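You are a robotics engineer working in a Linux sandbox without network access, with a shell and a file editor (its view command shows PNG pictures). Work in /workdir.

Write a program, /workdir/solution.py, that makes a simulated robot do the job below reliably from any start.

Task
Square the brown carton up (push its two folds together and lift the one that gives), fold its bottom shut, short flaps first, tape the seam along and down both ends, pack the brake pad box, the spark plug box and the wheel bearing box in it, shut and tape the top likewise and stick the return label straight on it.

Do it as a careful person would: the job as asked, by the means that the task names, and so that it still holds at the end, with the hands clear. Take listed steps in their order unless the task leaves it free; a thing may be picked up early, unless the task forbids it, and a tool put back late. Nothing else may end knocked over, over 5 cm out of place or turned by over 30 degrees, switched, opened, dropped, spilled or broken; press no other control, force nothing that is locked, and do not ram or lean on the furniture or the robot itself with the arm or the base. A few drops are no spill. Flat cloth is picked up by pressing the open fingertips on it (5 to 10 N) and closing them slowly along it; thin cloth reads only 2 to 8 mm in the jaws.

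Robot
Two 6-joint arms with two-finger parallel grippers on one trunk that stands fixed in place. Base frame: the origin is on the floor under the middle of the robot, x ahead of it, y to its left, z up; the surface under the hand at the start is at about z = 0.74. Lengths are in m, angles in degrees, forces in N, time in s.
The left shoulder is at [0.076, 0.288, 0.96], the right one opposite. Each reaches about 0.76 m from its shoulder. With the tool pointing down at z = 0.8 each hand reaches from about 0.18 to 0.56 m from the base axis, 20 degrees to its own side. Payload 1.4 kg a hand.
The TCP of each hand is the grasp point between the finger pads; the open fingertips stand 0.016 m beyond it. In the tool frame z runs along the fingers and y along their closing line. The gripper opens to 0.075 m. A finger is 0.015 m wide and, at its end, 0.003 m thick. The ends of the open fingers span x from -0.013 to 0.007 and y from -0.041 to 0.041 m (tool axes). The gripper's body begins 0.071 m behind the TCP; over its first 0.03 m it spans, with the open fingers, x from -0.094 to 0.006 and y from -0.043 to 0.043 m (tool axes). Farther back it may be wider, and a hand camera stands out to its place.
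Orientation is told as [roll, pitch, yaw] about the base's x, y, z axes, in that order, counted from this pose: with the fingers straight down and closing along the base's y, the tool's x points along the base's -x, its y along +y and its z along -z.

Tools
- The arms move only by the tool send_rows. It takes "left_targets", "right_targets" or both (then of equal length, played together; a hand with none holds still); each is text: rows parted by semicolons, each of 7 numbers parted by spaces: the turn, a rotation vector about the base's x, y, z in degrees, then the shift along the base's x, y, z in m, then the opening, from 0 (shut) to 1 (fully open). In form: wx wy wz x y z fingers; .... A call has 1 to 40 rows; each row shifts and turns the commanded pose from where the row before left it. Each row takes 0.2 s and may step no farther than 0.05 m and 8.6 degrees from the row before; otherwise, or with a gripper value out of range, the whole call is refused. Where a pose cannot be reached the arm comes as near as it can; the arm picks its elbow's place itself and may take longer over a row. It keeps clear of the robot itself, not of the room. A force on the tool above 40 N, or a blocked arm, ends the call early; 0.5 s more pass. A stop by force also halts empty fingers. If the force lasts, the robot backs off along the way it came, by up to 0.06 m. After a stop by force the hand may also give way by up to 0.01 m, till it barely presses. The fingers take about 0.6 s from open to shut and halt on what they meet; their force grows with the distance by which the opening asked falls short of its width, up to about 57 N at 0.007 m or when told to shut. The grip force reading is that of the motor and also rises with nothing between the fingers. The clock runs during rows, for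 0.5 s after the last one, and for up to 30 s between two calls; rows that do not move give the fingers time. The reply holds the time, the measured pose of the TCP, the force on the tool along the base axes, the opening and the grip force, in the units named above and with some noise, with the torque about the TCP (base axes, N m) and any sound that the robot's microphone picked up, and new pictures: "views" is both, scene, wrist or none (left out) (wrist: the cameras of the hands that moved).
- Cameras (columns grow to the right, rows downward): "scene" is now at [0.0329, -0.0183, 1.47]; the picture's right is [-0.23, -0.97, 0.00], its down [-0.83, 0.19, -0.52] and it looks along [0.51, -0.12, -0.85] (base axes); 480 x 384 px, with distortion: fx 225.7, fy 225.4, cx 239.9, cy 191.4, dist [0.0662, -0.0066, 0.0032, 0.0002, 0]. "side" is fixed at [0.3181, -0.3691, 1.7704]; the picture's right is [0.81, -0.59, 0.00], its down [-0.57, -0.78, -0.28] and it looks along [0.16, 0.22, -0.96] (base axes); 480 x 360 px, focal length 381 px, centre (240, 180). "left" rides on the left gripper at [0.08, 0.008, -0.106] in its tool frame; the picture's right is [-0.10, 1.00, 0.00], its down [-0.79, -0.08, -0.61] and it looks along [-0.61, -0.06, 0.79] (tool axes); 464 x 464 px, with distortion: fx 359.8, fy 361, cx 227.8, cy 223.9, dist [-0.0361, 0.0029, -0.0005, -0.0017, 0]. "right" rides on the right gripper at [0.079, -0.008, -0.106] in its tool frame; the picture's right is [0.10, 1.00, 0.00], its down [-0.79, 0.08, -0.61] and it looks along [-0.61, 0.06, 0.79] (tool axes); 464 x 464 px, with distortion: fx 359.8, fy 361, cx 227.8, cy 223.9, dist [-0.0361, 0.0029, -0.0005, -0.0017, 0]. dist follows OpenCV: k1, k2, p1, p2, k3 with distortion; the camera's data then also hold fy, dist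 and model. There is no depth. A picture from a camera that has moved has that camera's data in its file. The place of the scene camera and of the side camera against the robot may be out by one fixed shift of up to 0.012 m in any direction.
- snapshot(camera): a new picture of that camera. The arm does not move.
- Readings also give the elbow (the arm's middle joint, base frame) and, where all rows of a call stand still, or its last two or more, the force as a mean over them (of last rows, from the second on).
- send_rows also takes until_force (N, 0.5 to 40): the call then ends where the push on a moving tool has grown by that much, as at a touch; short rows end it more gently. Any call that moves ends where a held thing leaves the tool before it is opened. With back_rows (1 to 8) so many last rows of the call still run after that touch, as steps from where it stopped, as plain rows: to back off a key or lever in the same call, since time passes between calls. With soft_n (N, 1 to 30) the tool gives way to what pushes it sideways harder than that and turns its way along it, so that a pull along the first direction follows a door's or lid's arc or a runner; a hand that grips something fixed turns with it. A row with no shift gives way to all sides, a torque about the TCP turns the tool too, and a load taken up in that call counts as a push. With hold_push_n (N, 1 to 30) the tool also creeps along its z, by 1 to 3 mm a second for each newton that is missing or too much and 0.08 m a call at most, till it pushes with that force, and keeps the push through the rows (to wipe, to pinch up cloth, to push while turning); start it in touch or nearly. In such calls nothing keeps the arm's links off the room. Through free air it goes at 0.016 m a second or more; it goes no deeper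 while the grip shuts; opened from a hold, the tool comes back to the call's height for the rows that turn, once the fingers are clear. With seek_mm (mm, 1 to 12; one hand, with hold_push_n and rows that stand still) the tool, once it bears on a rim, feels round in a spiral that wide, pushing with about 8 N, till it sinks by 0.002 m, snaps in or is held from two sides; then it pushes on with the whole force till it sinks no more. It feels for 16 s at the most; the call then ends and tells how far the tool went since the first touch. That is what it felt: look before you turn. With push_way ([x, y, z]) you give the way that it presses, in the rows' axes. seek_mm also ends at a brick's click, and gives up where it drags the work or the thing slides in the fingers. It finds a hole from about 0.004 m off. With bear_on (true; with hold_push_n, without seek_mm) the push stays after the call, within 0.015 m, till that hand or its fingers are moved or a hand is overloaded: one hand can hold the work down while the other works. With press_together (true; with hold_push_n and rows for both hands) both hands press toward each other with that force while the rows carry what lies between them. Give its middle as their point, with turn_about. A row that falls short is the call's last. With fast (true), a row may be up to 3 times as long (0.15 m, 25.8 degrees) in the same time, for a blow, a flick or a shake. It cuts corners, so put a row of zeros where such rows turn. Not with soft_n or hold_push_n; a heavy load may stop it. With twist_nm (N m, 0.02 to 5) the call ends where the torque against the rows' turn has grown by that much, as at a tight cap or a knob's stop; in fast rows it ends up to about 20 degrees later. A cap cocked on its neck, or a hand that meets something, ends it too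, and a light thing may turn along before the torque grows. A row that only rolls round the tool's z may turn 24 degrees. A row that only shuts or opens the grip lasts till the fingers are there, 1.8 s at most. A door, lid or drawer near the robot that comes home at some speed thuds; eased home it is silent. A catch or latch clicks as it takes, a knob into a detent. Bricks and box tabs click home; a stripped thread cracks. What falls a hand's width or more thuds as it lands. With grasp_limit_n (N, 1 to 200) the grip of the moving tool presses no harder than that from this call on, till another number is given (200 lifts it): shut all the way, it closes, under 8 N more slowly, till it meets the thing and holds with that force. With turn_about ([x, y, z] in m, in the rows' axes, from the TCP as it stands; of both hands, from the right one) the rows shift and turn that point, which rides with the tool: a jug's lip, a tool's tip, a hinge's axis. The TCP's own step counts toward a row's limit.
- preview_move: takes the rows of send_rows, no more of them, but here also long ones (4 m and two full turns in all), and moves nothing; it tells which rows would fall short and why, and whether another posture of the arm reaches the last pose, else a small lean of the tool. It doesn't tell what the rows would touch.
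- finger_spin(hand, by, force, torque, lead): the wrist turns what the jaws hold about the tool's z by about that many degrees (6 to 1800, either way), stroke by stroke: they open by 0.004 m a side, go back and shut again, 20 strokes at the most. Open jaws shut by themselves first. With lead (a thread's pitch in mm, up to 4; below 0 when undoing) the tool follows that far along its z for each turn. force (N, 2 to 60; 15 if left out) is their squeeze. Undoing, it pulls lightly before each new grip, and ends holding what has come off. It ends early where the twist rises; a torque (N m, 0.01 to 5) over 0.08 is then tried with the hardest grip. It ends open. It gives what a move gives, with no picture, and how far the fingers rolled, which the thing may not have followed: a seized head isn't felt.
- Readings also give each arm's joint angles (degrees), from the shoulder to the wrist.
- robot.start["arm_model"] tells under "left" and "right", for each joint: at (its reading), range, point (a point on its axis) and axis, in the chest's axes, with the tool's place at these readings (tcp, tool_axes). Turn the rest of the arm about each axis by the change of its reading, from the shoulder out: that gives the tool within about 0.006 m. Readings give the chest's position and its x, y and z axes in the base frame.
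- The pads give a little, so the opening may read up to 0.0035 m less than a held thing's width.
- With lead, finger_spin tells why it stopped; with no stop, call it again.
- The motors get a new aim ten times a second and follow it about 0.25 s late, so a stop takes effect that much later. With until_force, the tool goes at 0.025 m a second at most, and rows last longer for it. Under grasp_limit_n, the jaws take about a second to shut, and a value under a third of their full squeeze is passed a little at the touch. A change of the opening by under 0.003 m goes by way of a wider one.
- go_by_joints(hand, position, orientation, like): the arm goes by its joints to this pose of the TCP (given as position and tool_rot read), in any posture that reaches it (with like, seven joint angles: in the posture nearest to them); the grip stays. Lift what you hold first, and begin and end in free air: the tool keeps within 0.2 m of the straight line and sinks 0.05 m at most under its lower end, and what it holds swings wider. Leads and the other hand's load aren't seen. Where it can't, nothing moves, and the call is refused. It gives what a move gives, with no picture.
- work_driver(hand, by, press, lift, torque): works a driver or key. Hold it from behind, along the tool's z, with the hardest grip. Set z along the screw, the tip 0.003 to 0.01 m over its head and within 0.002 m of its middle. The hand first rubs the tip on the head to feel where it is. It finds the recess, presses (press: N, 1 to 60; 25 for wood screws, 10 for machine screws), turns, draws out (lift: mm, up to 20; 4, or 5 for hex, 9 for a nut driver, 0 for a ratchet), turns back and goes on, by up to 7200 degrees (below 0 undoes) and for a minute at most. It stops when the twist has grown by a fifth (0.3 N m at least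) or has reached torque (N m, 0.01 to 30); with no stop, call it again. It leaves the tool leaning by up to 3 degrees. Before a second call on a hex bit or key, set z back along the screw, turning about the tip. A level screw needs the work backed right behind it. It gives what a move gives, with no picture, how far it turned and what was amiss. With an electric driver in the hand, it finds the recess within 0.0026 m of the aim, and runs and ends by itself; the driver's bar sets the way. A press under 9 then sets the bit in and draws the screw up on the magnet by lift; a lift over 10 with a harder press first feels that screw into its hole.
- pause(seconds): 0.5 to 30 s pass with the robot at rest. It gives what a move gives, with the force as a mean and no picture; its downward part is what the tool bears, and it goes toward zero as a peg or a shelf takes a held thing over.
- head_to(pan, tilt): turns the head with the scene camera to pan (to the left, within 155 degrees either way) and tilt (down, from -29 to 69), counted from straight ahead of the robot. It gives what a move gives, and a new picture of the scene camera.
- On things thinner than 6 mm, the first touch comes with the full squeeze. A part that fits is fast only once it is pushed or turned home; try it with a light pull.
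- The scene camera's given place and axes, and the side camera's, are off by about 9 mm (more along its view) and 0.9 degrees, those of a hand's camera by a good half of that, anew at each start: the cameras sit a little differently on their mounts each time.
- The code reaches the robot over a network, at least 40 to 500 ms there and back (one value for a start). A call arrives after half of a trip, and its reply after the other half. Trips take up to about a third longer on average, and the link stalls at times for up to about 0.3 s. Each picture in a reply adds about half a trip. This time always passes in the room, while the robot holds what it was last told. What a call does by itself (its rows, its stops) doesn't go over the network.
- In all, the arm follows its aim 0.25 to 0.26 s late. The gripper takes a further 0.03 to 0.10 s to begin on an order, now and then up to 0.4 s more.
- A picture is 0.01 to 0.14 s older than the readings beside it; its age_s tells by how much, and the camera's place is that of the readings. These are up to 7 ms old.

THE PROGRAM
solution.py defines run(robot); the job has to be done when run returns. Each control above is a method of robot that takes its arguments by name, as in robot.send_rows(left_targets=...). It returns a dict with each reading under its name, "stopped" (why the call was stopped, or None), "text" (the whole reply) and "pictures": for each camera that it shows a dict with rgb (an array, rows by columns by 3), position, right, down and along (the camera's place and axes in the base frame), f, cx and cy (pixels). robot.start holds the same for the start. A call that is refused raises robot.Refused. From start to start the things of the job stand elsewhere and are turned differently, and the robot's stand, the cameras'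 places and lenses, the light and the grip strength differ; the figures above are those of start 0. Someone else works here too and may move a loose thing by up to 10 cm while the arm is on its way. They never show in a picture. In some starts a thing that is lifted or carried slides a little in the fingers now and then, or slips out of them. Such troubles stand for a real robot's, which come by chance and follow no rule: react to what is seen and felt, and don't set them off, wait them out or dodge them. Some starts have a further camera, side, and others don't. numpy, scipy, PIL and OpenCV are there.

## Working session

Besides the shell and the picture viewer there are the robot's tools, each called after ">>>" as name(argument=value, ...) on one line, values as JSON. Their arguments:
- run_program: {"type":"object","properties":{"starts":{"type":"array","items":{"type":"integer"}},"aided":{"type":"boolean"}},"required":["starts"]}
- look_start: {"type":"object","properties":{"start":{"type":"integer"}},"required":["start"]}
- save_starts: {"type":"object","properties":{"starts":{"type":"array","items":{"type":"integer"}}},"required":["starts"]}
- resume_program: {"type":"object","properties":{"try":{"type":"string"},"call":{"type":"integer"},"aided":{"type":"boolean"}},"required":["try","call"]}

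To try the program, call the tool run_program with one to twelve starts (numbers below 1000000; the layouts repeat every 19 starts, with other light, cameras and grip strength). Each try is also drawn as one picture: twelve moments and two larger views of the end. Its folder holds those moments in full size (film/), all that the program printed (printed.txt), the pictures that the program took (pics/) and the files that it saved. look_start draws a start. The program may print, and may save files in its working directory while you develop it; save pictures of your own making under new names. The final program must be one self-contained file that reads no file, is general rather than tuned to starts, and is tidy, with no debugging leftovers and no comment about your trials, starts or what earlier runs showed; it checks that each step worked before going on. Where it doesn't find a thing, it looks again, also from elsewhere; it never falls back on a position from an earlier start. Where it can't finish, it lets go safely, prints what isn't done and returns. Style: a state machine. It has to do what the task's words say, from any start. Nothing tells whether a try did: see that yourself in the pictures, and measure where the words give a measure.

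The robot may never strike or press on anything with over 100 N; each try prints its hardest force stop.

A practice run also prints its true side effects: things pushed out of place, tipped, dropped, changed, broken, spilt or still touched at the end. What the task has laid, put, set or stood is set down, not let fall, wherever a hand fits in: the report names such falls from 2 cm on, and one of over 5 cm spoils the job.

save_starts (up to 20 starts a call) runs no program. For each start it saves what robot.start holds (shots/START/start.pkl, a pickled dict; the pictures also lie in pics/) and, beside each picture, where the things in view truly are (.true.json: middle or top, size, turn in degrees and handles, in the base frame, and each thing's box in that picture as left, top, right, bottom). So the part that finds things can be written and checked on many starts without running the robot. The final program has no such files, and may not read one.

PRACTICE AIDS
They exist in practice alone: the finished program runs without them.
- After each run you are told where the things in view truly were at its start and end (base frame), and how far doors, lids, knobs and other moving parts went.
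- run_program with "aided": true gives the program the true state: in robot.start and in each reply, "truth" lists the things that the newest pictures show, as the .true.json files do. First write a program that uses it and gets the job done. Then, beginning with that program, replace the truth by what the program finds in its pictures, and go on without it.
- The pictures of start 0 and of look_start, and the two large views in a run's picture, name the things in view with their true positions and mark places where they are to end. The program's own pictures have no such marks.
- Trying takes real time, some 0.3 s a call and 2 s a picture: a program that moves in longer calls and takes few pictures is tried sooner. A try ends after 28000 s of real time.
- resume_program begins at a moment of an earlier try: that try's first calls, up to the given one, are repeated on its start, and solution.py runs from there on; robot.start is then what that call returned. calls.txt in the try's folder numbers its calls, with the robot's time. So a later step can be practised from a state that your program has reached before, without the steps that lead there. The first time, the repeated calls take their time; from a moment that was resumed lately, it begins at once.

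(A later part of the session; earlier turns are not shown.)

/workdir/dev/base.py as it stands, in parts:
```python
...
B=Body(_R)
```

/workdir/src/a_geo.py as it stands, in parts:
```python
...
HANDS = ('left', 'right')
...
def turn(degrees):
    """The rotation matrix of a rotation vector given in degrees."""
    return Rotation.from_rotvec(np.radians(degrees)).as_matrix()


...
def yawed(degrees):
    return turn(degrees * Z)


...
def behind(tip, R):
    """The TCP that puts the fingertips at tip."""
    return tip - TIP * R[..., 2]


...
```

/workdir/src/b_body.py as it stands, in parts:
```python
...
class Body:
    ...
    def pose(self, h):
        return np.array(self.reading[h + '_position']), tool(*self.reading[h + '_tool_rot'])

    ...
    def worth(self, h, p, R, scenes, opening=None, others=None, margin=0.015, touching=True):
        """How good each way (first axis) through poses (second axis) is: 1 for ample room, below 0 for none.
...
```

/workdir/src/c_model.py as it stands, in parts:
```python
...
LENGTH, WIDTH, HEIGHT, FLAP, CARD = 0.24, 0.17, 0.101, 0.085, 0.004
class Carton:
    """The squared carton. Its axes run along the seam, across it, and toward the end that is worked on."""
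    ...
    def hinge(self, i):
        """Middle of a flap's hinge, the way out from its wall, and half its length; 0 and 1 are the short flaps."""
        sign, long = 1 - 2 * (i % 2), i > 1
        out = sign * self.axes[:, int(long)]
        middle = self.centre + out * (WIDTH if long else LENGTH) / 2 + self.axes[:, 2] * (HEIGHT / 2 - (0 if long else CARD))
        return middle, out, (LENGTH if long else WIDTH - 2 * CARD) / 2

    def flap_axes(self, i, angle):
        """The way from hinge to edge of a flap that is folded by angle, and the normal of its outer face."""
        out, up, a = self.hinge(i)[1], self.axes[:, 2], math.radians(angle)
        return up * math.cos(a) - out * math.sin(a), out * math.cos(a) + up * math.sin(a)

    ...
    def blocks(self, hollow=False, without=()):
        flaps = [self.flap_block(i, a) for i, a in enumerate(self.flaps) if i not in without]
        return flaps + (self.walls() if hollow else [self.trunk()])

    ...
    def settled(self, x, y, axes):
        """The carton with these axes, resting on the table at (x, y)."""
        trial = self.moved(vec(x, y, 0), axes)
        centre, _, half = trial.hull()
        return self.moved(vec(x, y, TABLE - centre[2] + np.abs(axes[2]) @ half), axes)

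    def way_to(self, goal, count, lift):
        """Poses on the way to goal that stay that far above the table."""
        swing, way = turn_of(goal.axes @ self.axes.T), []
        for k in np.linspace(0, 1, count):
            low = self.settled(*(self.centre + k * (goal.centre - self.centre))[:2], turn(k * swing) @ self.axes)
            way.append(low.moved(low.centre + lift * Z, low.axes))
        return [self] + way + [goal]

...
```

```bash
cd /workdir; cat dev/j.sh dev/jhook.py dev/truth.py dev/xroute.py dev/xstep.py dev/base.py; ls dev runs
```

```text
#!/bin/bash
# j.sh TRY CALL [STOP states] | j.sh - START [STOP]
cd /workdir; t=$1; c=$2; echo "STOP='''$3'''.split()" > /tmp/st.py
if [ $t = - ]; then a=$c; else python3 dev/st.py $t $c >> /tmp/st.py; a="$t $c"
python3 -c "
import pickle,glob;print('JOB=%r'%[m for m in pickle.load(open(glob.glob('runs/${t}_*/marks.pkl')[0],'rb')) if m['n']==$c][-1])" >> /tmp/st.py; fi
cat src/a_geo.py src/b_body.py src/c_model.py src/e_job.py dev/hook.py dev/truth.py /tmp/st.py dev/jhook.py $EXTRA > solution.py
python3 dev/dry2.py $a 2>&1 | grep -vE "^[0-9]+ .*Fl \["
import base64, traceback
DRY='dry' in sys.argv[0]
def freeze(o):
    if isinstance(o,Carton): return ('$C',o.centre.tolist(),o.axes.tolist(),[float(v) for v in o.flaps],o.legs)
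    if isinstance(o,np.ndarray): return ('$A',o.tolist())
    if hasattr(o,'_fields'): return ('$N',type(o).__name__,[freeze(v) for v in o])
    if isinstance(o,dict): return {k:freeze(v) for k,v in o.items()}
    if isinstance(o,(list,tuple)): return type(o)(freeze(v) for v in o)
    return o.item() if isinstance(o,np.generic) else o
def thaw(o):
    if isinstance(o,tuple) and o and isinstance(o[0],str) and o[0][:1]=='$':
        return Carton(np.array(o[1]),np.array(o[2]),o[3],o[4]) if o[0]=='$C' else np.array(o[1]) if o[0]=='$A' else globals()[o[1]](*thaw(o[2]))
    if isinstance(o,dict): return {k:thaw(v) for k,v in o.items()}
    if isinstance(o,(list,tuple)): return type(o)(thaw(v) for v in o)
    return o
def run(robot):
    b=Dev(robot,globals().get('STATE')); job=Job(b,TruthEyes(b)); state='survey'; marks=[]; b.job=job
    if 'JOB' in globals():
        state=JOB['state']; job.__dict__.update(thaw(JOB['job'])); b.load={h:v.reshape(-1,4) for h,v in thaw(JOB['load']).items()}; job.eyes.headed=True
    try:
        for _ in range(40):
            marks.append(dict(n=b.n,state=state,job=freeze({k:v for k,v in job.__dict__.items() if k not in('body','eyes')}),load=freeze(b.load)))
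            print('##',b.n,state)
            if state in STOP or not hasattr(job,state) or sum(m['state']==state for m in marks[-5:])>3: break
            state=getattr(job,state)()
    except Trouble as e: print('TROUBLE',b.n,e,[v for k,v in b.last.items() if 'reach' in k],[f.lineno for f in traceback.extract_tb(e.__traceback__)][1:])
    finally: b.flush(); pickle.dump(marks,open('marks.pkl','wb'))
STAND_X={11:0.53,16:0.55,2:0.68,5:0.66}
class TruthEyes:
    def __init__(s,b): s.b=b; s.headed=False
    def T(s):
        if not s.headed: s.b.call('head_to',pan=-15,tilt=55); s.headed=True
        else: s.b.call('snapshot',camera='scene')
        return s.b.truth()
    def survey(s):
        T={**{t['name']:t for t in s.b.robot.start.get('truth',[])},**s.T()}; th={}
        if DRY: T=DRYTRUTH
        for n,k in(('brake pad box','brake'),('spark plug box','spark'),('wheel bearing box','bearing'),('label feeder','feeder')):
            if n not in T: continue
            t=T[n]; th[k]=Block(A(*t['centre']),yawed(t['yaw']),A(*t['size'])/2)
        c=T['brown carton']['centre']; th['stand']=Block(A(min(c[0]+0.2,0.72)+0.095,-0.2,0.87),np.eye(3),A(.095,.25,.135))
        return th,s.gun_of(T['red tape gun']),np.clip(c[0]-0.15,0.17,0.33)
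    def note_fingertips(s): s.b.call('snapshot',camera='scene'); [s.b.call('snapshot',camera=h) for h in HANDS if not DRY and s.b.aim[h][0][2]<0.9]
    def gun_of(s,t): G=yawed(t['yaw']); return A(*t['centre'])-G@A(-0.0365,-0.0085,0),G
    def gun(s,guess):
        T=s.T(); return guess if DRY else s.gun_of(T['red tape gun'])
    def box(s,name,guess):
        T=s.T()
        if DRY: return guess
        t=[v for n,v in T.items() if name in n][0]; return Block(A(*t['centre']),yawed(t['yaw']),A(*t['size'])/2)
    def blank(s,guess):
        T=s.T()
        if DRY and guess: return guess
        if DRY: T=DRYTRUTH
        w=T.get('brown carton left wall',T.get('brown carton right wall',{'now':2})); c=T['brown carton']; ax=yawed(c['yaw']+180)
        for n in('back wall','back bottom flap','back top flap'):
            if 'brown carton '+n in T:
                d=A(*T['brown carton '+n]['centre'])-A(*c['centre']); w={'now':round(math.degrees(math.atan2(d[2]-0.004,-d@ax[:,0])),1)}; break
        f=A(*c['centre'])+0.12*ax[:,0]; f[2]=0.74; print('   blank',f,c['yaw'],w['now'],'tilt',c['tilt']); return Blank(f,ax,w['now'])
    def carton(s,guess):
        T=s.T()
        if DRY: return guess
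        P=lambda n:A(*T['brown carton'+n]['centre']) if 'brown carton'+n in T else None
        for u,v in((' left wall',' right wall'),(' back wall','')):
            if P(u) is not None and P(v) is not None: c=(P(u)+P(v))/2; break
        else: c=P('')+0.085*np.sign((guess.centre-P(''))@yawed(T['brown carton']['yaw'])[:,1])*yawed(T['brown carton']['yaw'])[:,1]
        hd=heading(guess.axes[:,0]); yaw=hd+wrap(T['brown carton']['yaw']-hd,180)
        K=guess.settled(c[0],c[1],yawed(yaw-hd)@guess.axes); K=Carton(K.centre,K.axes,K.flaps,K.legs)
        for n,t in T.items():
            if n.endswith('flap') and (A(*t['centre'])-c)@K.axes[:,2]>-0.02:
                d=K.axes.T@(A(*t['centre'])-c); K.flaps[(2+int(d[1]<0)) if ('front' in n or 'back' in n) else int(d[0]<0)]=t['now']
        print('   carton',c,'h',yaw,'tilt',T['brown carton']['tilt'],np.round(K.flaps),'shear',T.get('brown carton left wall',{}).get('now'),'legs',[round(t['now']) for n,t in T.items() if n.endswith('flap') and (A(*t['centre'])-c)@K.axes[:,2]<-0.02])
        return K
_route=Body.route
def route(s,h,start,goal,blocks,margin=0.025):
    try: return _route(s,h,start,goal,blocks,margin)
    except NoWay:
        for p in(start,goal):
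            q=s.arms[h].angles(*p)[0]; g=s.gaps(h,q,blocks)[0]; print(h,p[0],np.degrees(q).round(),'room',s.arms[h].room(*p).round(),'gap',g.min().round(3),g.argmin(),'own',s.gaps(h,q,blocks,None,False)[0].min().round(3))
        raise
Body.route=route
_follow=Body.follow
def follow(s,paths,**k):
    fr=sys._getframe(1).f_code.co_name
    if fr in STEP and not DRY:
        P={h:[p] if isinstance(p,tuple) else p for h,p in paths.items()}
        for i in range(max(map(len,P.values()))):
            _follow(s,{h:p[min(i,len(p)-1)] for h,p in P.items()},**k)
            for c in CAMS.split(): s.call('snapshot',camera=c)
            T=s.truth(); c=T.get('brown carton',{})
            print(s.n,*['%s %s F %s'%(h[0],s.tip(h).round(3),s.force(h).round()) for h in P],c.get('centre'),c.get('yaw'),c.get('tilt'),' '.join('%s %.0f'%(''.join(w[0] for w in n.split()[2:]),t['now']) for n,t in T.items() if 'now' in t and abs(t['now'])>2.5))
    else: _follow(s,paths,**k)
Body.follow=follow
exec(open('/workdir/src/a_geo.py').read()); exec(open('/workdir/src/b_body.py').read()); exec(open('/workdir/src/c_model.py').read()); exec(open('/workdir/dev/hook.py').read())
class _R:
    start=pickle.load(open('/workdir/shots/14/start.pkl','rb'))
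B=Body(_R)
dev:
aik.py
b.sh
base.py
cam.py
cart.py
dry.py
dry2.py
gun.py
hook.py
j.sh
jhook.py
kin.py
last.sh
lay.py
lg.py
lib.py
mk.sh
mont.py
off.py
ops.py
ops2.py
ops3.py
ops4.py
rs.sh
st.py
truth.py
x0.py
x1.py
x10.py
x2.py
x3.py
x4.py
x5.py
x6.py
x7.py
x8.py
x9.py
xroute.py
xstep.py
y1.py
y2.py
y3.py
y4.py

runs:
002_start3
003_start3
004_start3
005_start3
006_start3
007_start3
008_start14
009_start14
010_start14
011_start14
012_start14
013_start14
014_start14
015_start14
016_start14
017_start14
018_start14
019_start14
020_start14
021_start14
022_start14
023_start14
024_start14
025_start14
026_start14
027_start14
028_start14
029_start14
030_start14
031_start14
032_start14
033_start14
034_start14
035_start14
036_start14
037_start14
038_start14
039_start14
040_start14
041_start14
042_start14
043_start14
044_start14
045_start14
046_start14
```

```bash
cd /workdir; cat dev/ops3.py; cat dev/y4.py; cat dev/cart.py
```

```text
ROLLER=A(0.105,-0.058,0)
GUN_SPHERES=np.array([(0.03*math.cos(a),0.03*math.sin(a),0,0.033) for a in np.arange(6)*math.pi/3]+[(0.105,-0.058,w,0.013) for w in(-0.015,0.015)]+[(0.07,-0.035,0,0.028)]+[(u,-0.0255,0,0.017) for u in(-0.12,-0.145,-0.172)])
def true_gun(b,guess):
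    if 'dry' in sys.argv[0] or 'red tape gun' not in b.truth(): return guess
    t=b.truth()['red tape gun']; G=yawed(t['yaw']); return A(*t['centre'])-G@A(-0.0365,-0.0085,0),G
def grasp_of(pitch,rev,ug=-0.09,dw=-0.004): return A(ug,-0.0255,dw),tool(0,-pitch,0)@(yawed(180) if rev else np.eye(3))
def comp(a,c): return a[0]+a[1]@c[0],a[1]@c[1]
def inv(a): return -a[1].T@a[0],a[1].T
def gun_blocks(g): return [Block(g[0]+g[1]@A(0.03,-0.005,0),g[1],A(0.087,0.062,0.029)),Block(g[0]+g[1]@A(-0.125,-0.0255,0),g[1],A(0.063,0.011,0.017))]
def take_gun(b,g,grasp,blocks):
    p,R=comp(g,grasp); b.grip('right',0.75); b.travel('right',(p+0.06*Z,R),blocks+gun_blocks(g)); b.track([{'right':(p+0.03*Z,R)},{'right':(p,R)},{'right':(p,R)}],step=0.02)
    print('at',b.pose('right')[0]-p); b.grip('right',0); b.follow({'right':b.aim['right']},rest=2); print('width',b.width('right'))
def gun_cmd(b,g,grasp,F=A(0,0,0),W=3.6):
    p,R=comp(g,grasp); return b.arms['right'].pushing(p,R,[(g[0]+g[1]@ROLLER,F),(g[0]+g[1]@A(-0.02,-0.01,0),W*Z)])
def gun_at(roller,T,al):
    a=math.radians(al); u=-Z*math.cos(a)-T*math.sin(a); w=np.cross(Z,T); G=np.column_stack([u,np.cross(w,u),w]); return roller-G@ROLLER,G
def load_gun(b,grasp):
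    o,G=inv(grasp); b.load['right']=np.c_[o+GUN_SPHERES[:,:3]@G.T,GUN_SPHERES[:,3]]
def hold_pose(b,K,s,dz,F,lat=0,tilt=45):
    R=across(K,0,tilt); t=K.at(s,lat,HEIGHT/2+0.004+dz); return b.arms['left'].pushing(behind(t,R),R,[(t,-F*Z)])
def show(b,*keys):
    for n,t in b.truth().items():
        if any(k in n for k in keys): print('   ',{k:v for k,v in t.items() if k not in('box','size','foot_top_z')})
def gun_true(b,K):
    t=b.truth().get('red tape gun')
    if not t: return ''
    c=A(*t['centre']); hd=A(*t['handles'][0]); T=K.axes[:,0]; d=c-hd
    al=math.degrees(math.atan2(-d@T,-d[2]))-10.3; o,G=gun_at(0*Z,T,al); ro=c-G@A(-0.0365,-0.0085,0)+G@ROLLER
    lat=(c-K.centre)@K.axes[:,1]+(d@K.axes[:,1])*1.45
    return 'al %.0f roller s %.4f lat %.4f z %.4f'%(al,(ro-K.centre)@T,lat,ro[2]-K.centre[2]-0.053)
def news(b):
    for n,t in b.truth().items():
        if not any(k in n for k in('brown carton','box','label','red tape gun')): print('   NEW',t)
    t=b.truth().get('red tape gun',{}); x={k:v for k,v in t.items() if k not in('name','centre','size','yaw','tilt','foot_top_z','handles','box')}
    if x: print('   gun',x)
class Taper:
    def __init__(s,b,K,grasp): s.b,s.K,s.grasp,s.lag=b,K,grasp,np.zeros(6)
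    def now(s):
        g=comp(s.b.pose('right'),inv(s.grasp)); return g[0]+g[1]@ROLLER,g[1]
    def go(s,st,z,al,F=None,n=1,lat=-0.011,gain=0.6):
        b,K,arm=s.b,s.K,s.b.arms['right']; T=K.axes[:,0]; ro=K.at(st,lat,0.053+z); F=0*T if F is None else F
        for _ in range(n):
            q=arm.angles(*gun_cmd(b,gun_at(ro,T,al),s.grasp,F))[0]
            b.follow({'right':arm.chain(q+s.lag)[:2]},step=0.012,swing=4)
            want=ro
            if F.any(): want=ro+unit(F)*((s.now()[0]-ro)@unit(F))
            e=arm.angles(*comp(gun_at(want,T,al),s.grasp))[0]-arm.angles(*b.pose('right'))[0]
            s.lag+=gain*e*min(1,0.012/np.linalg.norm(want-s.now()[0]+1e-9))
    def say(s,cams='side'):
        b,K=s.b,s.K; txt=b.last.get('text','')
        r,G=s.now()
        for c in cams.split(): b.call('snapshot',camera=c)
        print(b.n,'F',(K.axes.T@b.force('right')).round(),'read',(K.axes.T@(r-K.centre)-0.053*Z).round(3),'al %.0f'%math.degrees(math.atan2(-G[:,0]@K.axes[:,0],-G[2,0])),'|',gun_true(b,K) if cams else '',b.truth().get('brown carton',{}).get('centre','') if cams else '')

def put_gun(b,r,blocks,g=(A(0.49,-0.46,0.769),yawed(57))):
    b.travel('right',gun_cmd(b,(g[0]+0.08*Z,g[1]),r),blocks); b.follow({'right':gun_cmd(b,(g[0]-0.004*Z,g[1]),r,W=0)},step=0.015); b.grip('right',0.75); b.shift({'right':0.09*Z}); b.load['right']=np.zeros((0,4))
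def look_at(b,h,target,dist,blocks,dirs):
    best=None
    for d in dirs:
        for spin in range(0,360,30):
            d=unit(np.array(d,float)); x=unit(np.cross(d,Z+0.01*X)); x=turn(spin*d)@x
            C=np.column_stack([x,np.cross(d,x),d]); s=SIDE[h]
            M=np.column_stack([A(-0.1*s,1,0),A(-0.79,-0.08*s,-0.61),A(-0.61,-0.06*s,0.79)]); u,_,vt=np.linalg.svd(M); R=C@(u@vt).T
            p=target-d*dist-R@A(0.08,0.008*s,-0.106); w=b.worth(h,p[None,None],R[None,None],[blocks],others=[b.pose(OTHER[h])],touching=False)[0]
            if best is None or w>best[0]+0.05: best=(w,p,R)
    print('look',round(best[0],2)); b.travel(h,best[1:],blocks); b.call('snapshot',camera=h)
def corner_hold(b,K,way,s=0.1):
    R=leanings(range(20,76,9),range(-135,1,12),range(-90,91,45)); tip=K.at(s,-0.068,0.053); p=behind(tip,R); ok=np.nonzero(b.arms['left'].room(p,R)>6)[0]; q=b.arms['left'].angles(p[ok],R[ok])[0]
    g=np.full(len(ok),1.)
    for w in way: g=np.minimum(g,b.gaps('left',q,[],0,w)[0].min(1))
    own=b.gaps('left',q,[K.trunk()],0,False)[0]; g[own[:,4:].min(1)<0.001]=-1
    j=np.argmax(g); print('hold',g[j].round(3),zyz(R[ok[j]])); return tip,R[ok[j]]
def exp(b):
    K=Carton(A(0.4075,-0.12,0.876),yawed(115),(90,90,90,90)); r=grasp_of(20,True); T=K.axes[:,0]; t=Taper(b,K,r); load_gun(b,r)
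    arm=b.arms['right']; t.lag=arm.angles(*b.aim['right'])[0]-arm.angles(*gun_cmd(b,gun_at(K.at(0.138,-0.006,0.045),T,60),r))[0]
    t.go(0.14,-0.012,62,n=2); t.say('')
    tip,R=corner_hold(b,K,[comp(gun_at(K.at(0.134,-0.011,0.053+z),T,62),r) for z in(-0.012,-0.05)])
    b.grip('left',0); b.travel('left',(behind(tip+0.025*Z,R),R),THINGS+[K.trunk()]); b.follow({'left':b.arms['left'].pushing(behind(tip,R),R,[(tip,-14*Z)])},step=0.015); b.rep('held','side')
    for z in(-0.015,-0.027,-0.04,-0.052): t.go(0.134,z,62,-5*T); t.say('')
    t.say('side')
    for al in(52,42,34,26,18): t.go(0.134,-0.052,al,-4*T); t.say('')
    t.say('side')
    for s in(0.15,0.165,0.18,0.2): t.go(s,-0.052,20); t.say('')
    t.say('side scene')
def cframe(b):
    """centre, d (left->right), from truth"""
    T=b.truth(); g=lambda n:A(*T[n]['centre']) if n in T else None
    return {n.replace('brown carton ',''):(t['centre'],t.get('now',t.get('tilt'))) for n,t in T.items() if 'carton' in n and 'inside' not in n}
def sides(b,c,yaw,pit,F,gap=0,rho=14,off=0.02,up=0,W=0):
    Q=rv([0,0,yaw]); o={}
    for h,s in(('left',1),('right',-1)):
        R=Q@rpy2R([-s*rho,-pit,0]); P=Q@rpy2R([0,-pit,0])
        at=c+Q@Y*s*(0.12+gap)-up*P[:,0]
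        p=tip(at+off*P[:,2]+Q@Y*s*0.003,R)
        o[h]=loaded(b,h,p,R,-s*F*Q@Y+W*Z,at=at)
    return o
def seq(L): return {h:[w[h] for w in L] for h in L[0]}
def rep(b,tag=''):
    T=b.truth(); c=T.get('brown carton',{}); i=T.get('brown carton inside',{})
    print(b.n,tag,'Fl',b.F('left').round(),'Fr',b.F('right').round(),c.get('centre'),c.get('yaw'),c.get('tilt'),'|',' '.join('%s %.0f'%(''.join(w[0] for w in n.split()[2:]),t['now']) for n,t in T.items() if 'now' in t and 'back wall' not in n and abs(t['now'])>1.5),b.r['stopped'] or '',[k for k in b.r if 'reach' in k] or '')
    for n,t in T.items():
        if ('tape' in n or 'strip' in n) and 'gun' not in n: print(t)
```

```bash
cd /workdir; cat dev/hook.py dev/dry2.py dev/st.py; cat dev/lay.py; cat dev/off.py dev/cam.py dev/mont.py
```

```text
import pickle, sys, time
np.set_printoptions(precision=4,suppress=True,linewidth=200)
A=vec
def R2rpy(R): return Rotation.from_matrix(R@DOWN).as_euler('xyz',degrees=True)
class Dev(Body):
    def __init__(s,robot,state=None):
        if state and 'arm_model' not in robot.start:
            robot.start['arm_model']=ARM
        Body.__init__(s,robot); s.log=[]; s.n=0; s.last=robot.start
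        if state:
            s.aim={h:(np.array(state[h][0]),tool(*state[h][1])) for h in HANDS}; s.opening={h:state[h][2] for h in HANDS}; s.n=state['n']
    def state(s):
        d={h:([round(float(v),5) for v in s.aim[h][0]],[round(float(v),3) for v in R2rpy(s.aim[h][1])],float(s.opening[h])) for h in HANDS}; d['n']=s.n
        return d
    def call(s,name,**k):
        if s.log: s.log[-1]['state']=s.state()
        r=Body.call(s,name,**k); s.n+=1; s.last=r
        if 'heard' in r.get('text',''): print('   >>',s.n,r['text'].split('heard')[1].split('\n')[0])
        s.log.append(dict(n=s.n,name=name,state=s.state(),r={k:v for k,v in s.reading.items() if k!='pictures'},pics={c:{a:b for a,b in p.items() if a!='rgb'} for c,p in r['pictures'].items()}))
        for c,p in r['pictures'].items(): cv2.imwrite('c%03d_%s.png'%(s.n,c),np.ascontiguousarray(p['rgb'][:,:,::-1]))
        return r
    def flush(s):
        if s.log: s.log[-1]['state']=s.state()
        pickle.dump(s.log,open('log.pkl','wb'))
    def truth(s): return {t['name']:t for t in s.last.get('truth') or []}
    def rep(s,tag='',cam='scene'):
        for c in cam.split(): s.call('snapshot',camera=c)
        T=s.truth(); c=T.get('brown carton',{})
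        print(s.n,tag,'Fl',s.force('left').round(),'Fr',s.force('right').round(),c.get('centre'),c.get('yaw'),c.get('tilt'),'|',' '.join('%s %.0f'%(''.join(w[0] for w in n.split()[2:]),t['now']) for n,t in T.items() if 'now' in t and 'back wall' not in n and abs(t['now'])>2.5))
        for n,t in T.items():
            if ('tape' in n or 'strip' in n) and 'gun' not in n: print(t)
def run(robot):
    b=Dev(robot,globals().get('STATE'))
    try: exp(b)
    except Trouble as e: print('TROUBLE',b.n,e,[v for k,v in b.last.items() if 'reach' in k])
    finally: b.flush()
def seq(L): return {h:[w[h] for w in L] for h in L[0]}
ARM={'left': {'at': [35.11, 22.28, 0.0, 83.17, 74.2, 90.71, 34.28], 'range': [[-148.0, 173.0], [-88.0, 118.0], [0.0, 0.0], [2.0, 175.0], [-88.0, 88.0], [2.0, 178.0], [-118.0, 118.0]], 'point': [[0.06, 0.3, -0.0409], [0.0763, 0.2885, 0.0], [0.0763, 0.2885, 0.0], [0.1582, 0.2309, 0.2443], [0.3645, 0.0859, 0.2368], [0.3972, 0.0629, 0.1631], [0.3653, 0.0859, 0.1275]], 'axis': [[0.0, 0.0, -1.0], [0.5752, 0.818, 0.0], [0.0, 0.0, 0.0], [0.5752, 0.818, 0.0], [0.5752, 0.818, 0.0], [0.818, -0.5752, 0.006], [-0.012, -0.0068, 0.9999]], 'slides': [False, False, False, False, False, False, False], 'tcp': [0.3229, 0.0874, -0.004], 'tool_axes': [[-0.9998, 0.0145, -0.0119], [0.0144, 0.9999, 0.0069], [0.012, 0.0068, -0.9999]]}, 'right': {'at': [8.15, 2.92, 0.0, 107.4, 69.72, 90.65, 7.78], 'range': [[-148.0, 173.0], [-88.0, 118.0], [0.0, 0.0], [2.0, 175.0], [-88.0, 88.0], [2.0, 178.0], [-118.0, 118.0]], 'point': [[0.06, -0.3, -0.0409], [0.0798, -0.2971, 0.0], [0.0798, -0.2971, 0.0], [0.0931, -0.2952, 0.2637], [0.3412, -0.2597, 0.2348], [0.3802, -0.2541, 0.1608], [0.3412, -0.2601, 0.1255]], 'axis': [[0.0, 0.0, 1.0], [-0.1417, 0.9899, 0.0], [0.0, 0.0, 0.0], [-0.1417, 0.9899, 0.0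], [-0.1417, 0.9899, 0.0], [-0.9899, -0.1417, 0.0006], [0.001, -0.0113, -0.9999]], 'slides': [False, False, False, False, False, False, False], 'tcp': [0.2973, -0.2619, -0.0055], 'tool_axes': [[-1.0, -0.0064, -0.0009], [-0.0064, 0.9999, -0.0113], [0.001, -0.0113, -0.9999]]}}
import sys,pickle,os,glob,numpy as np
os.makedirs('/tmp/dry',exist_ok=True); src=open('/workdir/solution.py').read(); os.chdir('/tmp/dry')
G={}; exec(compile(src,'solution.py','exec'),G); tool,turn,R2rpy,Arm=[G[k] for k in('tool','turn','R2rpy','Arm')]
if os.environ.get('STIFF'): Arm.STIFFNESS=Arm.STIFFNESS*1e6
class Fake:
    class Refused(Exception): pass
    def __init__(s,a):
        if len(a)==1: s.start=pickle.load(open(f'/workdir/shots/{a[0]}/start.pkl','rb'))
        else:
            L=pickle.load(open(glob.glob(f'/workdir/runs/{a[0]}_*/log.pkl')[0],'rb')); e=[e for e in L if e['n']==int(a[1])][0]; s.start=dict(e['r'],pictures={})
        s.k={h:Arm(G['ARM'][h],np.array([0,0,.96])) for h in G['ARM']}; s.r=dict(s.start); s.n=int(a[1]) if len(a)>1 else 0
        s.c={h:(np.array(s.r[h+'_position']),tool(*s.r[h+'_tool_rot'])) for h in s.k}
        if 'STATE' in G: s.c={h:(np.array(G['STATE'][h][0]),tool(*G['STATE'][h][1])) for h in s.k}
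        s.r={k:v for k,v in s.r.items() if 'reach' not in k}
        s.things={n:G['Block'](np.array(t['centre']),G['yawed'](t['yaw']),np.array(t['size'])/2) for n,t in G.get('DRYTRUTH',{}).items() if 'size' in t and (n.endswith('box') or 'feeder' in n or 'gun' in n)}
    def out(s,cam=None):
        s.n+=1
        for h in s.k: s.r[h+'_position']=list(s.c[h][0]); s.r[h+'_tool_rot']=list(R2rpy(s.c[h][1]))
        s.r['left_opening']=s.r['right_opening']=0.02
        s.r['pictures']={cam:dict(rgb=np.zeros((8,8,3),np.uint8))} if cam else {}; s.r['stopped']=None
        return dict(s.r)
    def send_rows(s,**k):
        for h in s.k:
            if h+'_targets' in k:
                bad=[]; hit={}
                for i,row in enumerate(k[h+'_targets'].split(';')):
                    x=np.array(row.split(),float); s.c[h]=(s.c[h][0]+x[3:6],turn(x[:3])@s.c[h][1]); m=s.k[h].room(*s.c[h])
                    if m<0: bad.append((round(float(m),1),i,np.degrees(s.k[h].angles(*s.c[h])[0]).round()))
                    if s.things and os.environ.get('STIFF'):
                        cs,rs=s.k[h].spheres(s.k[h].angles(*s.c[h])[0],G['hand_spheres'](x[6]))
                        for nm,bl in s.things.items():
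                            g=(G['distance_to'](cs,bl)-rs).min()
                            if g<min(0.004,hit.get(nm,1)): hit[nm]=round(float(g),3)
                if hit: print(s.n+1,h,'NEAR',hit)
                if bad: print(s.n+1,h,s.c[h][0].round(3),'BAD',len(bad),min(bad,key=lambda b:b[0]))
        return s.out()
    def snapshot(s,camera): return s.out(camera)
    def pause(s,seconds): return s.out()
    def head_to(s,pan,tilt): return s.out('scene')
if len(sys.argv)==2:
    import json; G['DRYTRUTH']={'red tape gun':dict(centre=[0.484,-0.52,0.769],yaw=10)}
    for f in glob.glob(f'/workdir/shots/{sys.argv[1]}/pics/*.true.json'):
        T=json.load(open(f)); G['DRYTRUTH'].update({t['name']:t for t in (T if isinstance(T,list) else T.get('things',T))})
G['run'](Fake(sys.argv[1:]))
import sys,pickle,glob
L=pickle.load(open(glob.glob(f'/workdir/runs/{sys.argv[1]}_*/log.pkl')[0],'rb'))
e=[e for e in L if len(sys.argv)<3 or e['n']<=int(sys.argv[2])][-1]; print('STATE=%r'%e['state'])
import json,glob,numpy as np,cv2
def truth(i):
    D={}
    for f in glob.glob(f'/workdir/shots/{i}/pics/*.true.json'):
        T=json.load(open(f)); D.update({t['name']:t for t in (T if isinstance(T,list) else T.get('things',T))})
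    return D
if __name__=='__main__':
    W=np.full((4*230,5*400,3),255,np.uint8); k=300
    for i in range(19):
        im=W[i//5*230:i//5*230+230,i%5*400:i%5*400+400]; D=truth(i)
        P=lambda x,y:(int(165-y*k),int(250-x*k))
        def rect(c,yaw,lo,hi,w,col):
            a=np.radians(yaw); d=np.array([np.cos(a),np.sin(a)]); n=np.array([-d[1],d[0]])
            cv2.polylines(im,[np.array([P(*(np.array(c[:2])+d*u+n*v)) for u,v in((lo,-w),(hi,-w),(hi,w),(lo,w))])],True,col,2)
        for x in(0.2,0.4,0.6): cv2.line(im,P(x,0.5),P(x,-0.75),(220,220,220),1)
        for y in(0.3,0,-0.3,-0.6): cv2.line(im,P(0.1,y),P(0.8,y),(220,220,220),1)
        for n,t in D.items():
            col={'brake pad box':(0,160,0),'spark plug box':(0,200,230),'wheel bearing box':(255,0,0),'label feeder':(0,0,0),'red tape gun':(0,0,255)}.get(n)
            if col: rect(t['centre'],t['yaw'],-t['size'][0]/2,t['size'][0]/2,t['size'][1]/2,col)
            if n=='brown carton': rect(t['centre'],t['yaw'],-0.12,0.29,0.135,(30,90,150))
        cv2.putText(im,str(i),(5,20),0,0.6,(0,0,0),2); cv2.rectangle(im,(0,0),(399,229),(0,0,0),1)
    cv2.imwrite('v/a.png',W)
import pickle,glob,json
exec(open('/workdir/dev/kin.py').read()); exec(open('/workdir/dev/cam.py').read())
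np.set_printoptions(precision=4,suppress=True,linewidth=200)
def shot(i,c): return Cam(pickle.load(open(f'/workdir/shots/{i}/start.pkl','rb'))['pictures'][c])
def rundir(t): return glob.glob(f'/workdir/runs/{int(t):03d}_*')[0]
def entry(t,n): return [e for e in pickle.load(open(rundir(t)+'/log.pkl','rb')) if e['n']==n][0]
def pic(t,n,c): return Cam(dict(entry(t,n)['pics'][c],rgb=cv2.imread(rundir(t)+'/c%03d_%s.png'%(n,c))[:,:,::-1].copy()))
def save(ims,cols=9,name='a'):
    h=max(m.shape[0] for m in ims); w=max(m.shape[1] for m in ims); cols=min(cols,len(ims)); W=np.zeros((h*((len(ims)+cols-1)//cols),w*cols,3),np.uint8)
    for i,m in enumerate(ims): W[i//cols*h:i//cols*h+m.shape[0],i%cols*w:i%cols*w+m.shape[1]]=m
    cv2.imwrite(f'/workdir/v/{name}.png',W[:,:,::-1])
class Cam:
    def __init__(s,p):
        s.rgb=p.get('rgb'); s.p=np.array(p['position'],float)
        u,_,vt=np.linalg.svd(np.array([p['right'],p['down'],p['along']],float)); s.R=u@vt
        s.f=np.array([p['f'],p.get('fy',p['f'])]); s.c=np.array([p['cx'],p['cy']]); s.k=np.array(p.get('dist',[0]*5),float)
    def proj(s,P):
        v=(np.asarray(P,float)-s.p)@s.R.T; z=np.maximum(v[...,2],1e-3); x=v[...,0]/z; y=v[...,1]/z; r=x*x+y*y; k=s.k
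        d=1+k[0]*r+k[1]*r*r+k[4]*r**3
        return np.stack([x*d+2*k[2]*x*y+k[3]*(r+2*x*x),y*d+k[2]*(r+2*y*y)+2*k[3]*x*y],-1)*s.f+s.c
    def ray(s,uv):
        uv=np.asarray(uv,float); K=np.array([[s.f[0],0,s.c[0]],[0,s.f[1],s.c[1]],[0,0,1]])
        n=cv2.undistortPoints(uv.reshape(-1,1,2),K,s.k).reshape(-1,2)
        return (np.c_[n,np.ones(len(n))]@s.R).reshape(*uv.shape[:-1],3)
    def hit(s,uv,z):
        d=s.ray(uv); return s.p+d*((z-s.p[2])/d[...,2:3])
    def plan(s,o,ex,ey,n,m):
        i,j=np.mgrid[0:n,0:m]; uv=s.proj(np.asarray(o)+i[...,None]*np.asarray(ex)+j[...,None]*np.asarray(ey)).astype(np.float32)
        return cv2.remap(s.rgb,uv[...,0],uv[...,1],cv2.INTER_CUBIC)
import sys,glob,os
from PIL import Image,ImageDraw
# usage: mont.py cols scale [crop=l,t,r,b] [rot] files...
a=sys.argv[1:]; cols=int(a[0]); sc=float(a[1]); crop=None; rot=False; fs=[]
for x in a[2:]:
    if x.startswith('crop='): crop=tuple(map(int,x[5:].split(',')))
    elif x=='rot': rot=True
    else: fs.append(x)
ims=[]
for f in fs:
    m=Image.open(f).convert('RGB')
    if rot and ('left' in f or 'right' in f): m=m.rotate(180)
    if crop: m=m.crop(crop)
    m=m.resize((int(m.width*sc),int(m.height*sc)),Image.LANCZOS)
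    ImageDraw.Draw(m).text((3,3),os.path.basename(f)[:-4],fill=(255,255,0)); ims.append(m)
w=max(m.width for m in ims); h=max(m.height for m in ims)
W=Image.new('RGB',(w*min(cols,len(ims)),h*((len(ims)+cols-1)//cols)))
for i,m in enumerate(ims): W.paste(m,((i%cols)*w,(i//cols)*h))
W.save('/workdir/v/a.png'); print(W.size)
```

View /workdir/start0/pics/000_scene.png

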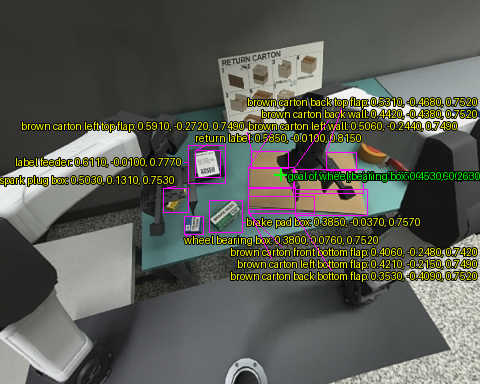

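```bash
cd /workdir; cat > /tmp/p1.py <<'E'
exec(open('/workdir/dev/base.py').read())
import itertools
def pinching(pose,i,slant,bend,sg,st,depth=0.035):
    radial,normal=pose.flap_axes(i,bend)
    z=pose.axes[:,0]*math.sin(math.radians(slant))-radial*math.cos(math.radians(slant)); y=normal*sg
    R=np.column_stack([np.cross(y,z),y,z]); return behind(pose.hinge(i)[0]+st*pose.axes[:,0]+(FLAP-depth)*radial,R),R
for c0,c1 in (((0.459,-0.15),(0.41,-0.13)),((0.40,-0.25),(0.39,-0.16)),((0.45,-0.3),(0.43,-0.16))):
  ax=yawed(90)@turn(-90*X); K=Carton(0*Z,ax).settled(*c0,ax); G=K.settled(*c1,yawed(84)); way=K.way_to(G,6,0.012)
  print('top flap',[K.hinge(i)[0].round(2) for i in (2,3)])
  for h in HANDS:
    grips=list(itertools.product((2,3),range(-80,81,10),(0,),(1,-1),(-0.08,0,0.08)))
    P=[[pinching(p,*g) for p in way] for g in grips]; p,R=(np.array([[q[k] for q in w] for w in P]) for k in (0,1))
    room=B.arms[h].room(p,R).min(1)
    w=B.worth(h,p,R,[q.blocks(without=(2,3)) for q in way],0.5,margin=0.01)
    for j in np.argsort(-(w+room/100))[:5]: print(h,grips[j],round(w[j],2),round(room[j]))
E
python3 /tmp/p1.py
```

```text
top flap [array([ 0.41, -0.15,  0.74]), array([ 0.41, -0.15,  0.91])]
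left (3, -70, 0, 1, 0) 0.16 2
left (3, -80, 0, 1, 0) -0.09 3
left (3, -80, 0, 1, -0.08) -2.3 14
left (2, -60, 0, -1, -0.08) -4.91 1
left (2, -80, 0, -1, -0.08) -5.07 -1
right (3, 80, 0, 1, 0) -5.68 -7
right (2, 70, 0, -1, -0.08) -5.98 -10
right (3, 70, 0, 1, 0.08) -6.15 -11
right (3, 70, 0, 1, 0) -6.17 -12
right (3, 60, 0, 1, -0.08) -6.4 -14
top flap [array([ 0.35, -0.25,  0.74]), array([ 0.35, -0.25,  0.91])]
left (3, -80, 0, 1, 0) -0.8 13
left (3, -80, 0, 1, -0.08) -2.3 26
left (3, -70, 0, 1, 0) -2.83 13
left (3, -60, 0, 1, 0.08) -4.8 2
left (2, -60, 0, -1, 0) -4.92 1
right (2, 50, 0, -1, -0.08) -4.86 1
right (2, 70, 0, -1, 0) -4.99 0
right (2, 60, 0, -1, -0.08) -5.51 -5
right (2, 60, 0, -1, 0) -5.51 -5
right (2, 40, 0, -1, -0.08) -5.53 -5
top flap [array([ 0.4 , -0.3 ,  0.74]), array([ 0.4 , -0.3 ,  0.91])]
left (3, -80, 0, 1, 0) -0.09 18
left (3, -80, 0, 1, 0.08) -0.71 11
left (3, -70, 0, 1, 0.08) -0.8 12
left (2, -50, 0, -1, 0.08) -4.86 1
left (2, -20, 0, -1, 0.08) -4.94 1
right (2, 40, 0, -1, -0.08) -5.77 -8
right (2, 70, 0, 1, 0.08) -5.77 -8
right (3, 70, 0, -1, 0.08) -5.78 -8
right (2, 80, 0, 1, 0.08) -5.85 -8
right (2, 60, 0, -1, 0) -5.89 -9
```

```bash
cd /workdir; for t in 044 045 046; do echo == $t; cut -c1-220 runs/${t}_*/printed.txt | tail -32; done
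```

```text
== 044
## 19 square
   blank [ 0.459 -0.029  0.74 ] -90.0 84.3 tilt 0
## 33 stand_up
   clasp 1.28 [(array([-0.91,  0.21, -0.37]), 0.65), (array([ 0.64,  0.13, -0.75]), 0.65)] [0. 0. 0.]
TROUBLE 44 truth: no walls [] [762, 579, 919]
== 045
## 33 stand_up
   clasp 1.28 [(array([-0.91,  0.21, -0.37]), 0.65), (array([ 0.64,  0.13, -0.75]), 0.65)] [0. 0. 0.]
39 l [ 0.447 -0.04   0.832] F [-2.  8.  1.] r [ 0.455 -0.281  0.825] F [ 1. -6. -1.] [0.472, -0.144, 0.742] -82.0 0 lw 85 bw 95
41 l [ 0.448 -0.041  0.838] F [-1.  6. -2.] r [ 0.457 -0.281  0.839] F [ 2. -6. -2.] [0.472, -0.145, 0.751] -81.0 2 lw 82 bw 98
43 l [ 0.442 -0.053  0.902] F [-1.  2. -0.] r [ 0.438 -0.259  0.884] F [ 0. -2. -1.] [0.43, -0.12, 0.831] -69.0 33 lw 46 bw 134
45 l [ 0.436 -0.049  0.921] F [-2.  1. -2.] r [ 0.43 -0.25  0.91] F [ 0. -1. -2.] [0.407, -0.117, 0.855] -65.0 48 lw 46 rw 46 bw 134
47 l [ 0.441 -0.044  0.947] F [-3.  2. -0.] r [ 0.428 -0.243  0.932] F [-1. -0. -1.] [0.368, -0.135, 0.876] -57.0 90 lw 50 rw 50 bw 130
49 l [ 0.437 -0.038  0.939] F [-4.  1.  1.] r [ 0.422 -0.238  0.935] F [-2.  0.  1.] [0.37, -0.13, 0.876] -58.0 90 lw 50 rw 50 bw 130
51 l [ 0.432 -0.034  0.911] F [-4.  0. -1.] r [ 0.424 -0.234  0.926] F [-1. -1.  3.] [0.373, -0.127, 0.876] -58.0 90 lw 49 rw 49 bw 131
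53 l [ 0.431 -0.033  0.902] F [-1. -0.  0.] r [ 0.425 -0.232  0.925] F [-1. -2.  9.] [0.374, -0.124, 0.876] -58.0 90 lw 49 rw 49 bw 131
55 l [ 0.432 -0.033  0.897] F [-0. -1.  1.] r [ 0.427 -0.23   0.924] F [-0. -3.  9.] [0.375, -0.123, 0.876] -58.0 90 lw 48 rw 48 bw 132
57 l [ 0.445 -0.01   0.886] F [-0. -0.  1.] r [ 0.418 -0.251  0.882] F [-0.  0.  1.] [0.37, -0.135, 0.876] -63.0 90 lw 62 rw 62 bw 118
59 l [0.445 0.02  0.881] F [-4. -1. -0.] r [ 0.416 -0.282  0.877] F [-1.  2.  0.] [0.37, -0.135, 0.876] -63.0 90 lw 62 rw 62 bw 118
TROUBLE 62 truth: no walls [] [762, 579, 919]
== 046
## 33 stand_up
38 near l [ 0.456 -0.02   0.828] F [-3.  1.  1.] r [ 0.457 -0.292  0.826] F [ 1. -1.  1.] [0.459, -0.149, 0.742] -90.0 0 lw 84 bw 96
40 sq l [ 0.454 -0.036  0.835] F [-3.  6.  0.] r [ 0.456 -0.277  0.826] F [ 2. -5.  0.] [0.457, -0.13, 0.744] -89.0 1 lw 74 bw 106
42 up l [ 0.45  -0.035  0.841] F [-0.  4. -2.] r [ 0.454 -0.275  0.848] F [ 1. -4. -1.] [0.45, -0.128, 0.758] -89.0 6 lw 69 bw 111
44 wait l [ 0.449 -0.034  0.842] F [-1.  5. -2.] r [ 0.455 -0.274  0.85 ] F [ 1. -5. -1.] [0.45, -0.128, 0.759] -88.0 6 lw 69 bw 111
46 wait l [ 0.448 -0.034  0.842] F [-2.  5. -3.] r [ 0.455 -0.274  0.85 ] F [ 1. -6. -2.] [0.45, -0.128, 0.759] -88.0 6 lw 69 bw 111
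48 0.012 l [ 0.464 -0.034  0.857] F [-3.  7. -1.] r [ 0.447 -0.275  0.854] F [ 2. -6. -1.] [0.454, -0.128, 0.769] -94.0 5 lw 72 bw 108
50 0.024 l [ 0.48  -0.035  0.865] F [-3.  7. -0.] r [ 0.432 -0.275  0.853] F [ 2. -5. -2.] [0.452, -0.135, 0.771] -101.0 8 lw 79 bw 101
52 0.036 l [ 0.494 -0.041  0.87 ] F [-4.  4. -1.] r [ 0.417 -0.271  0.856] F [ 3. -4.  0.] [0.46, -0.138, 0.753] -105.0 5 lw 75 bw 105
54 0.048 l [ 0.512 -0.048  0.88 ] F [-3.  4.  0.] r [ 0.403 -0.267  0.858] F [ 2. -3. -1.] [0.45, -0.136, 0.754] -106.0 6 lw 76 bw 104
## 54 end
```

```bash
cd /workdir; ls runs/045_*/ | head -40; python3 dev/mont.py 3 2.2 crop=130,60,330,240 runs/045_*/c039_*.png runs/045_*/c041_*.png runs/045_*/c043_*.png
```

```text
c039_side.png
c041_side.png
c043_side.png
c045_side.png
c047_side.png
c049_side.png
c051_side.png
c053_side.png
c055_side.png
c057_side.png
c059_side.png
c062_scene.png
calls.txt
film
film.png
log.pkl
marks.pkl
pics
printed.txt
solution.py
(1320, 396)
```

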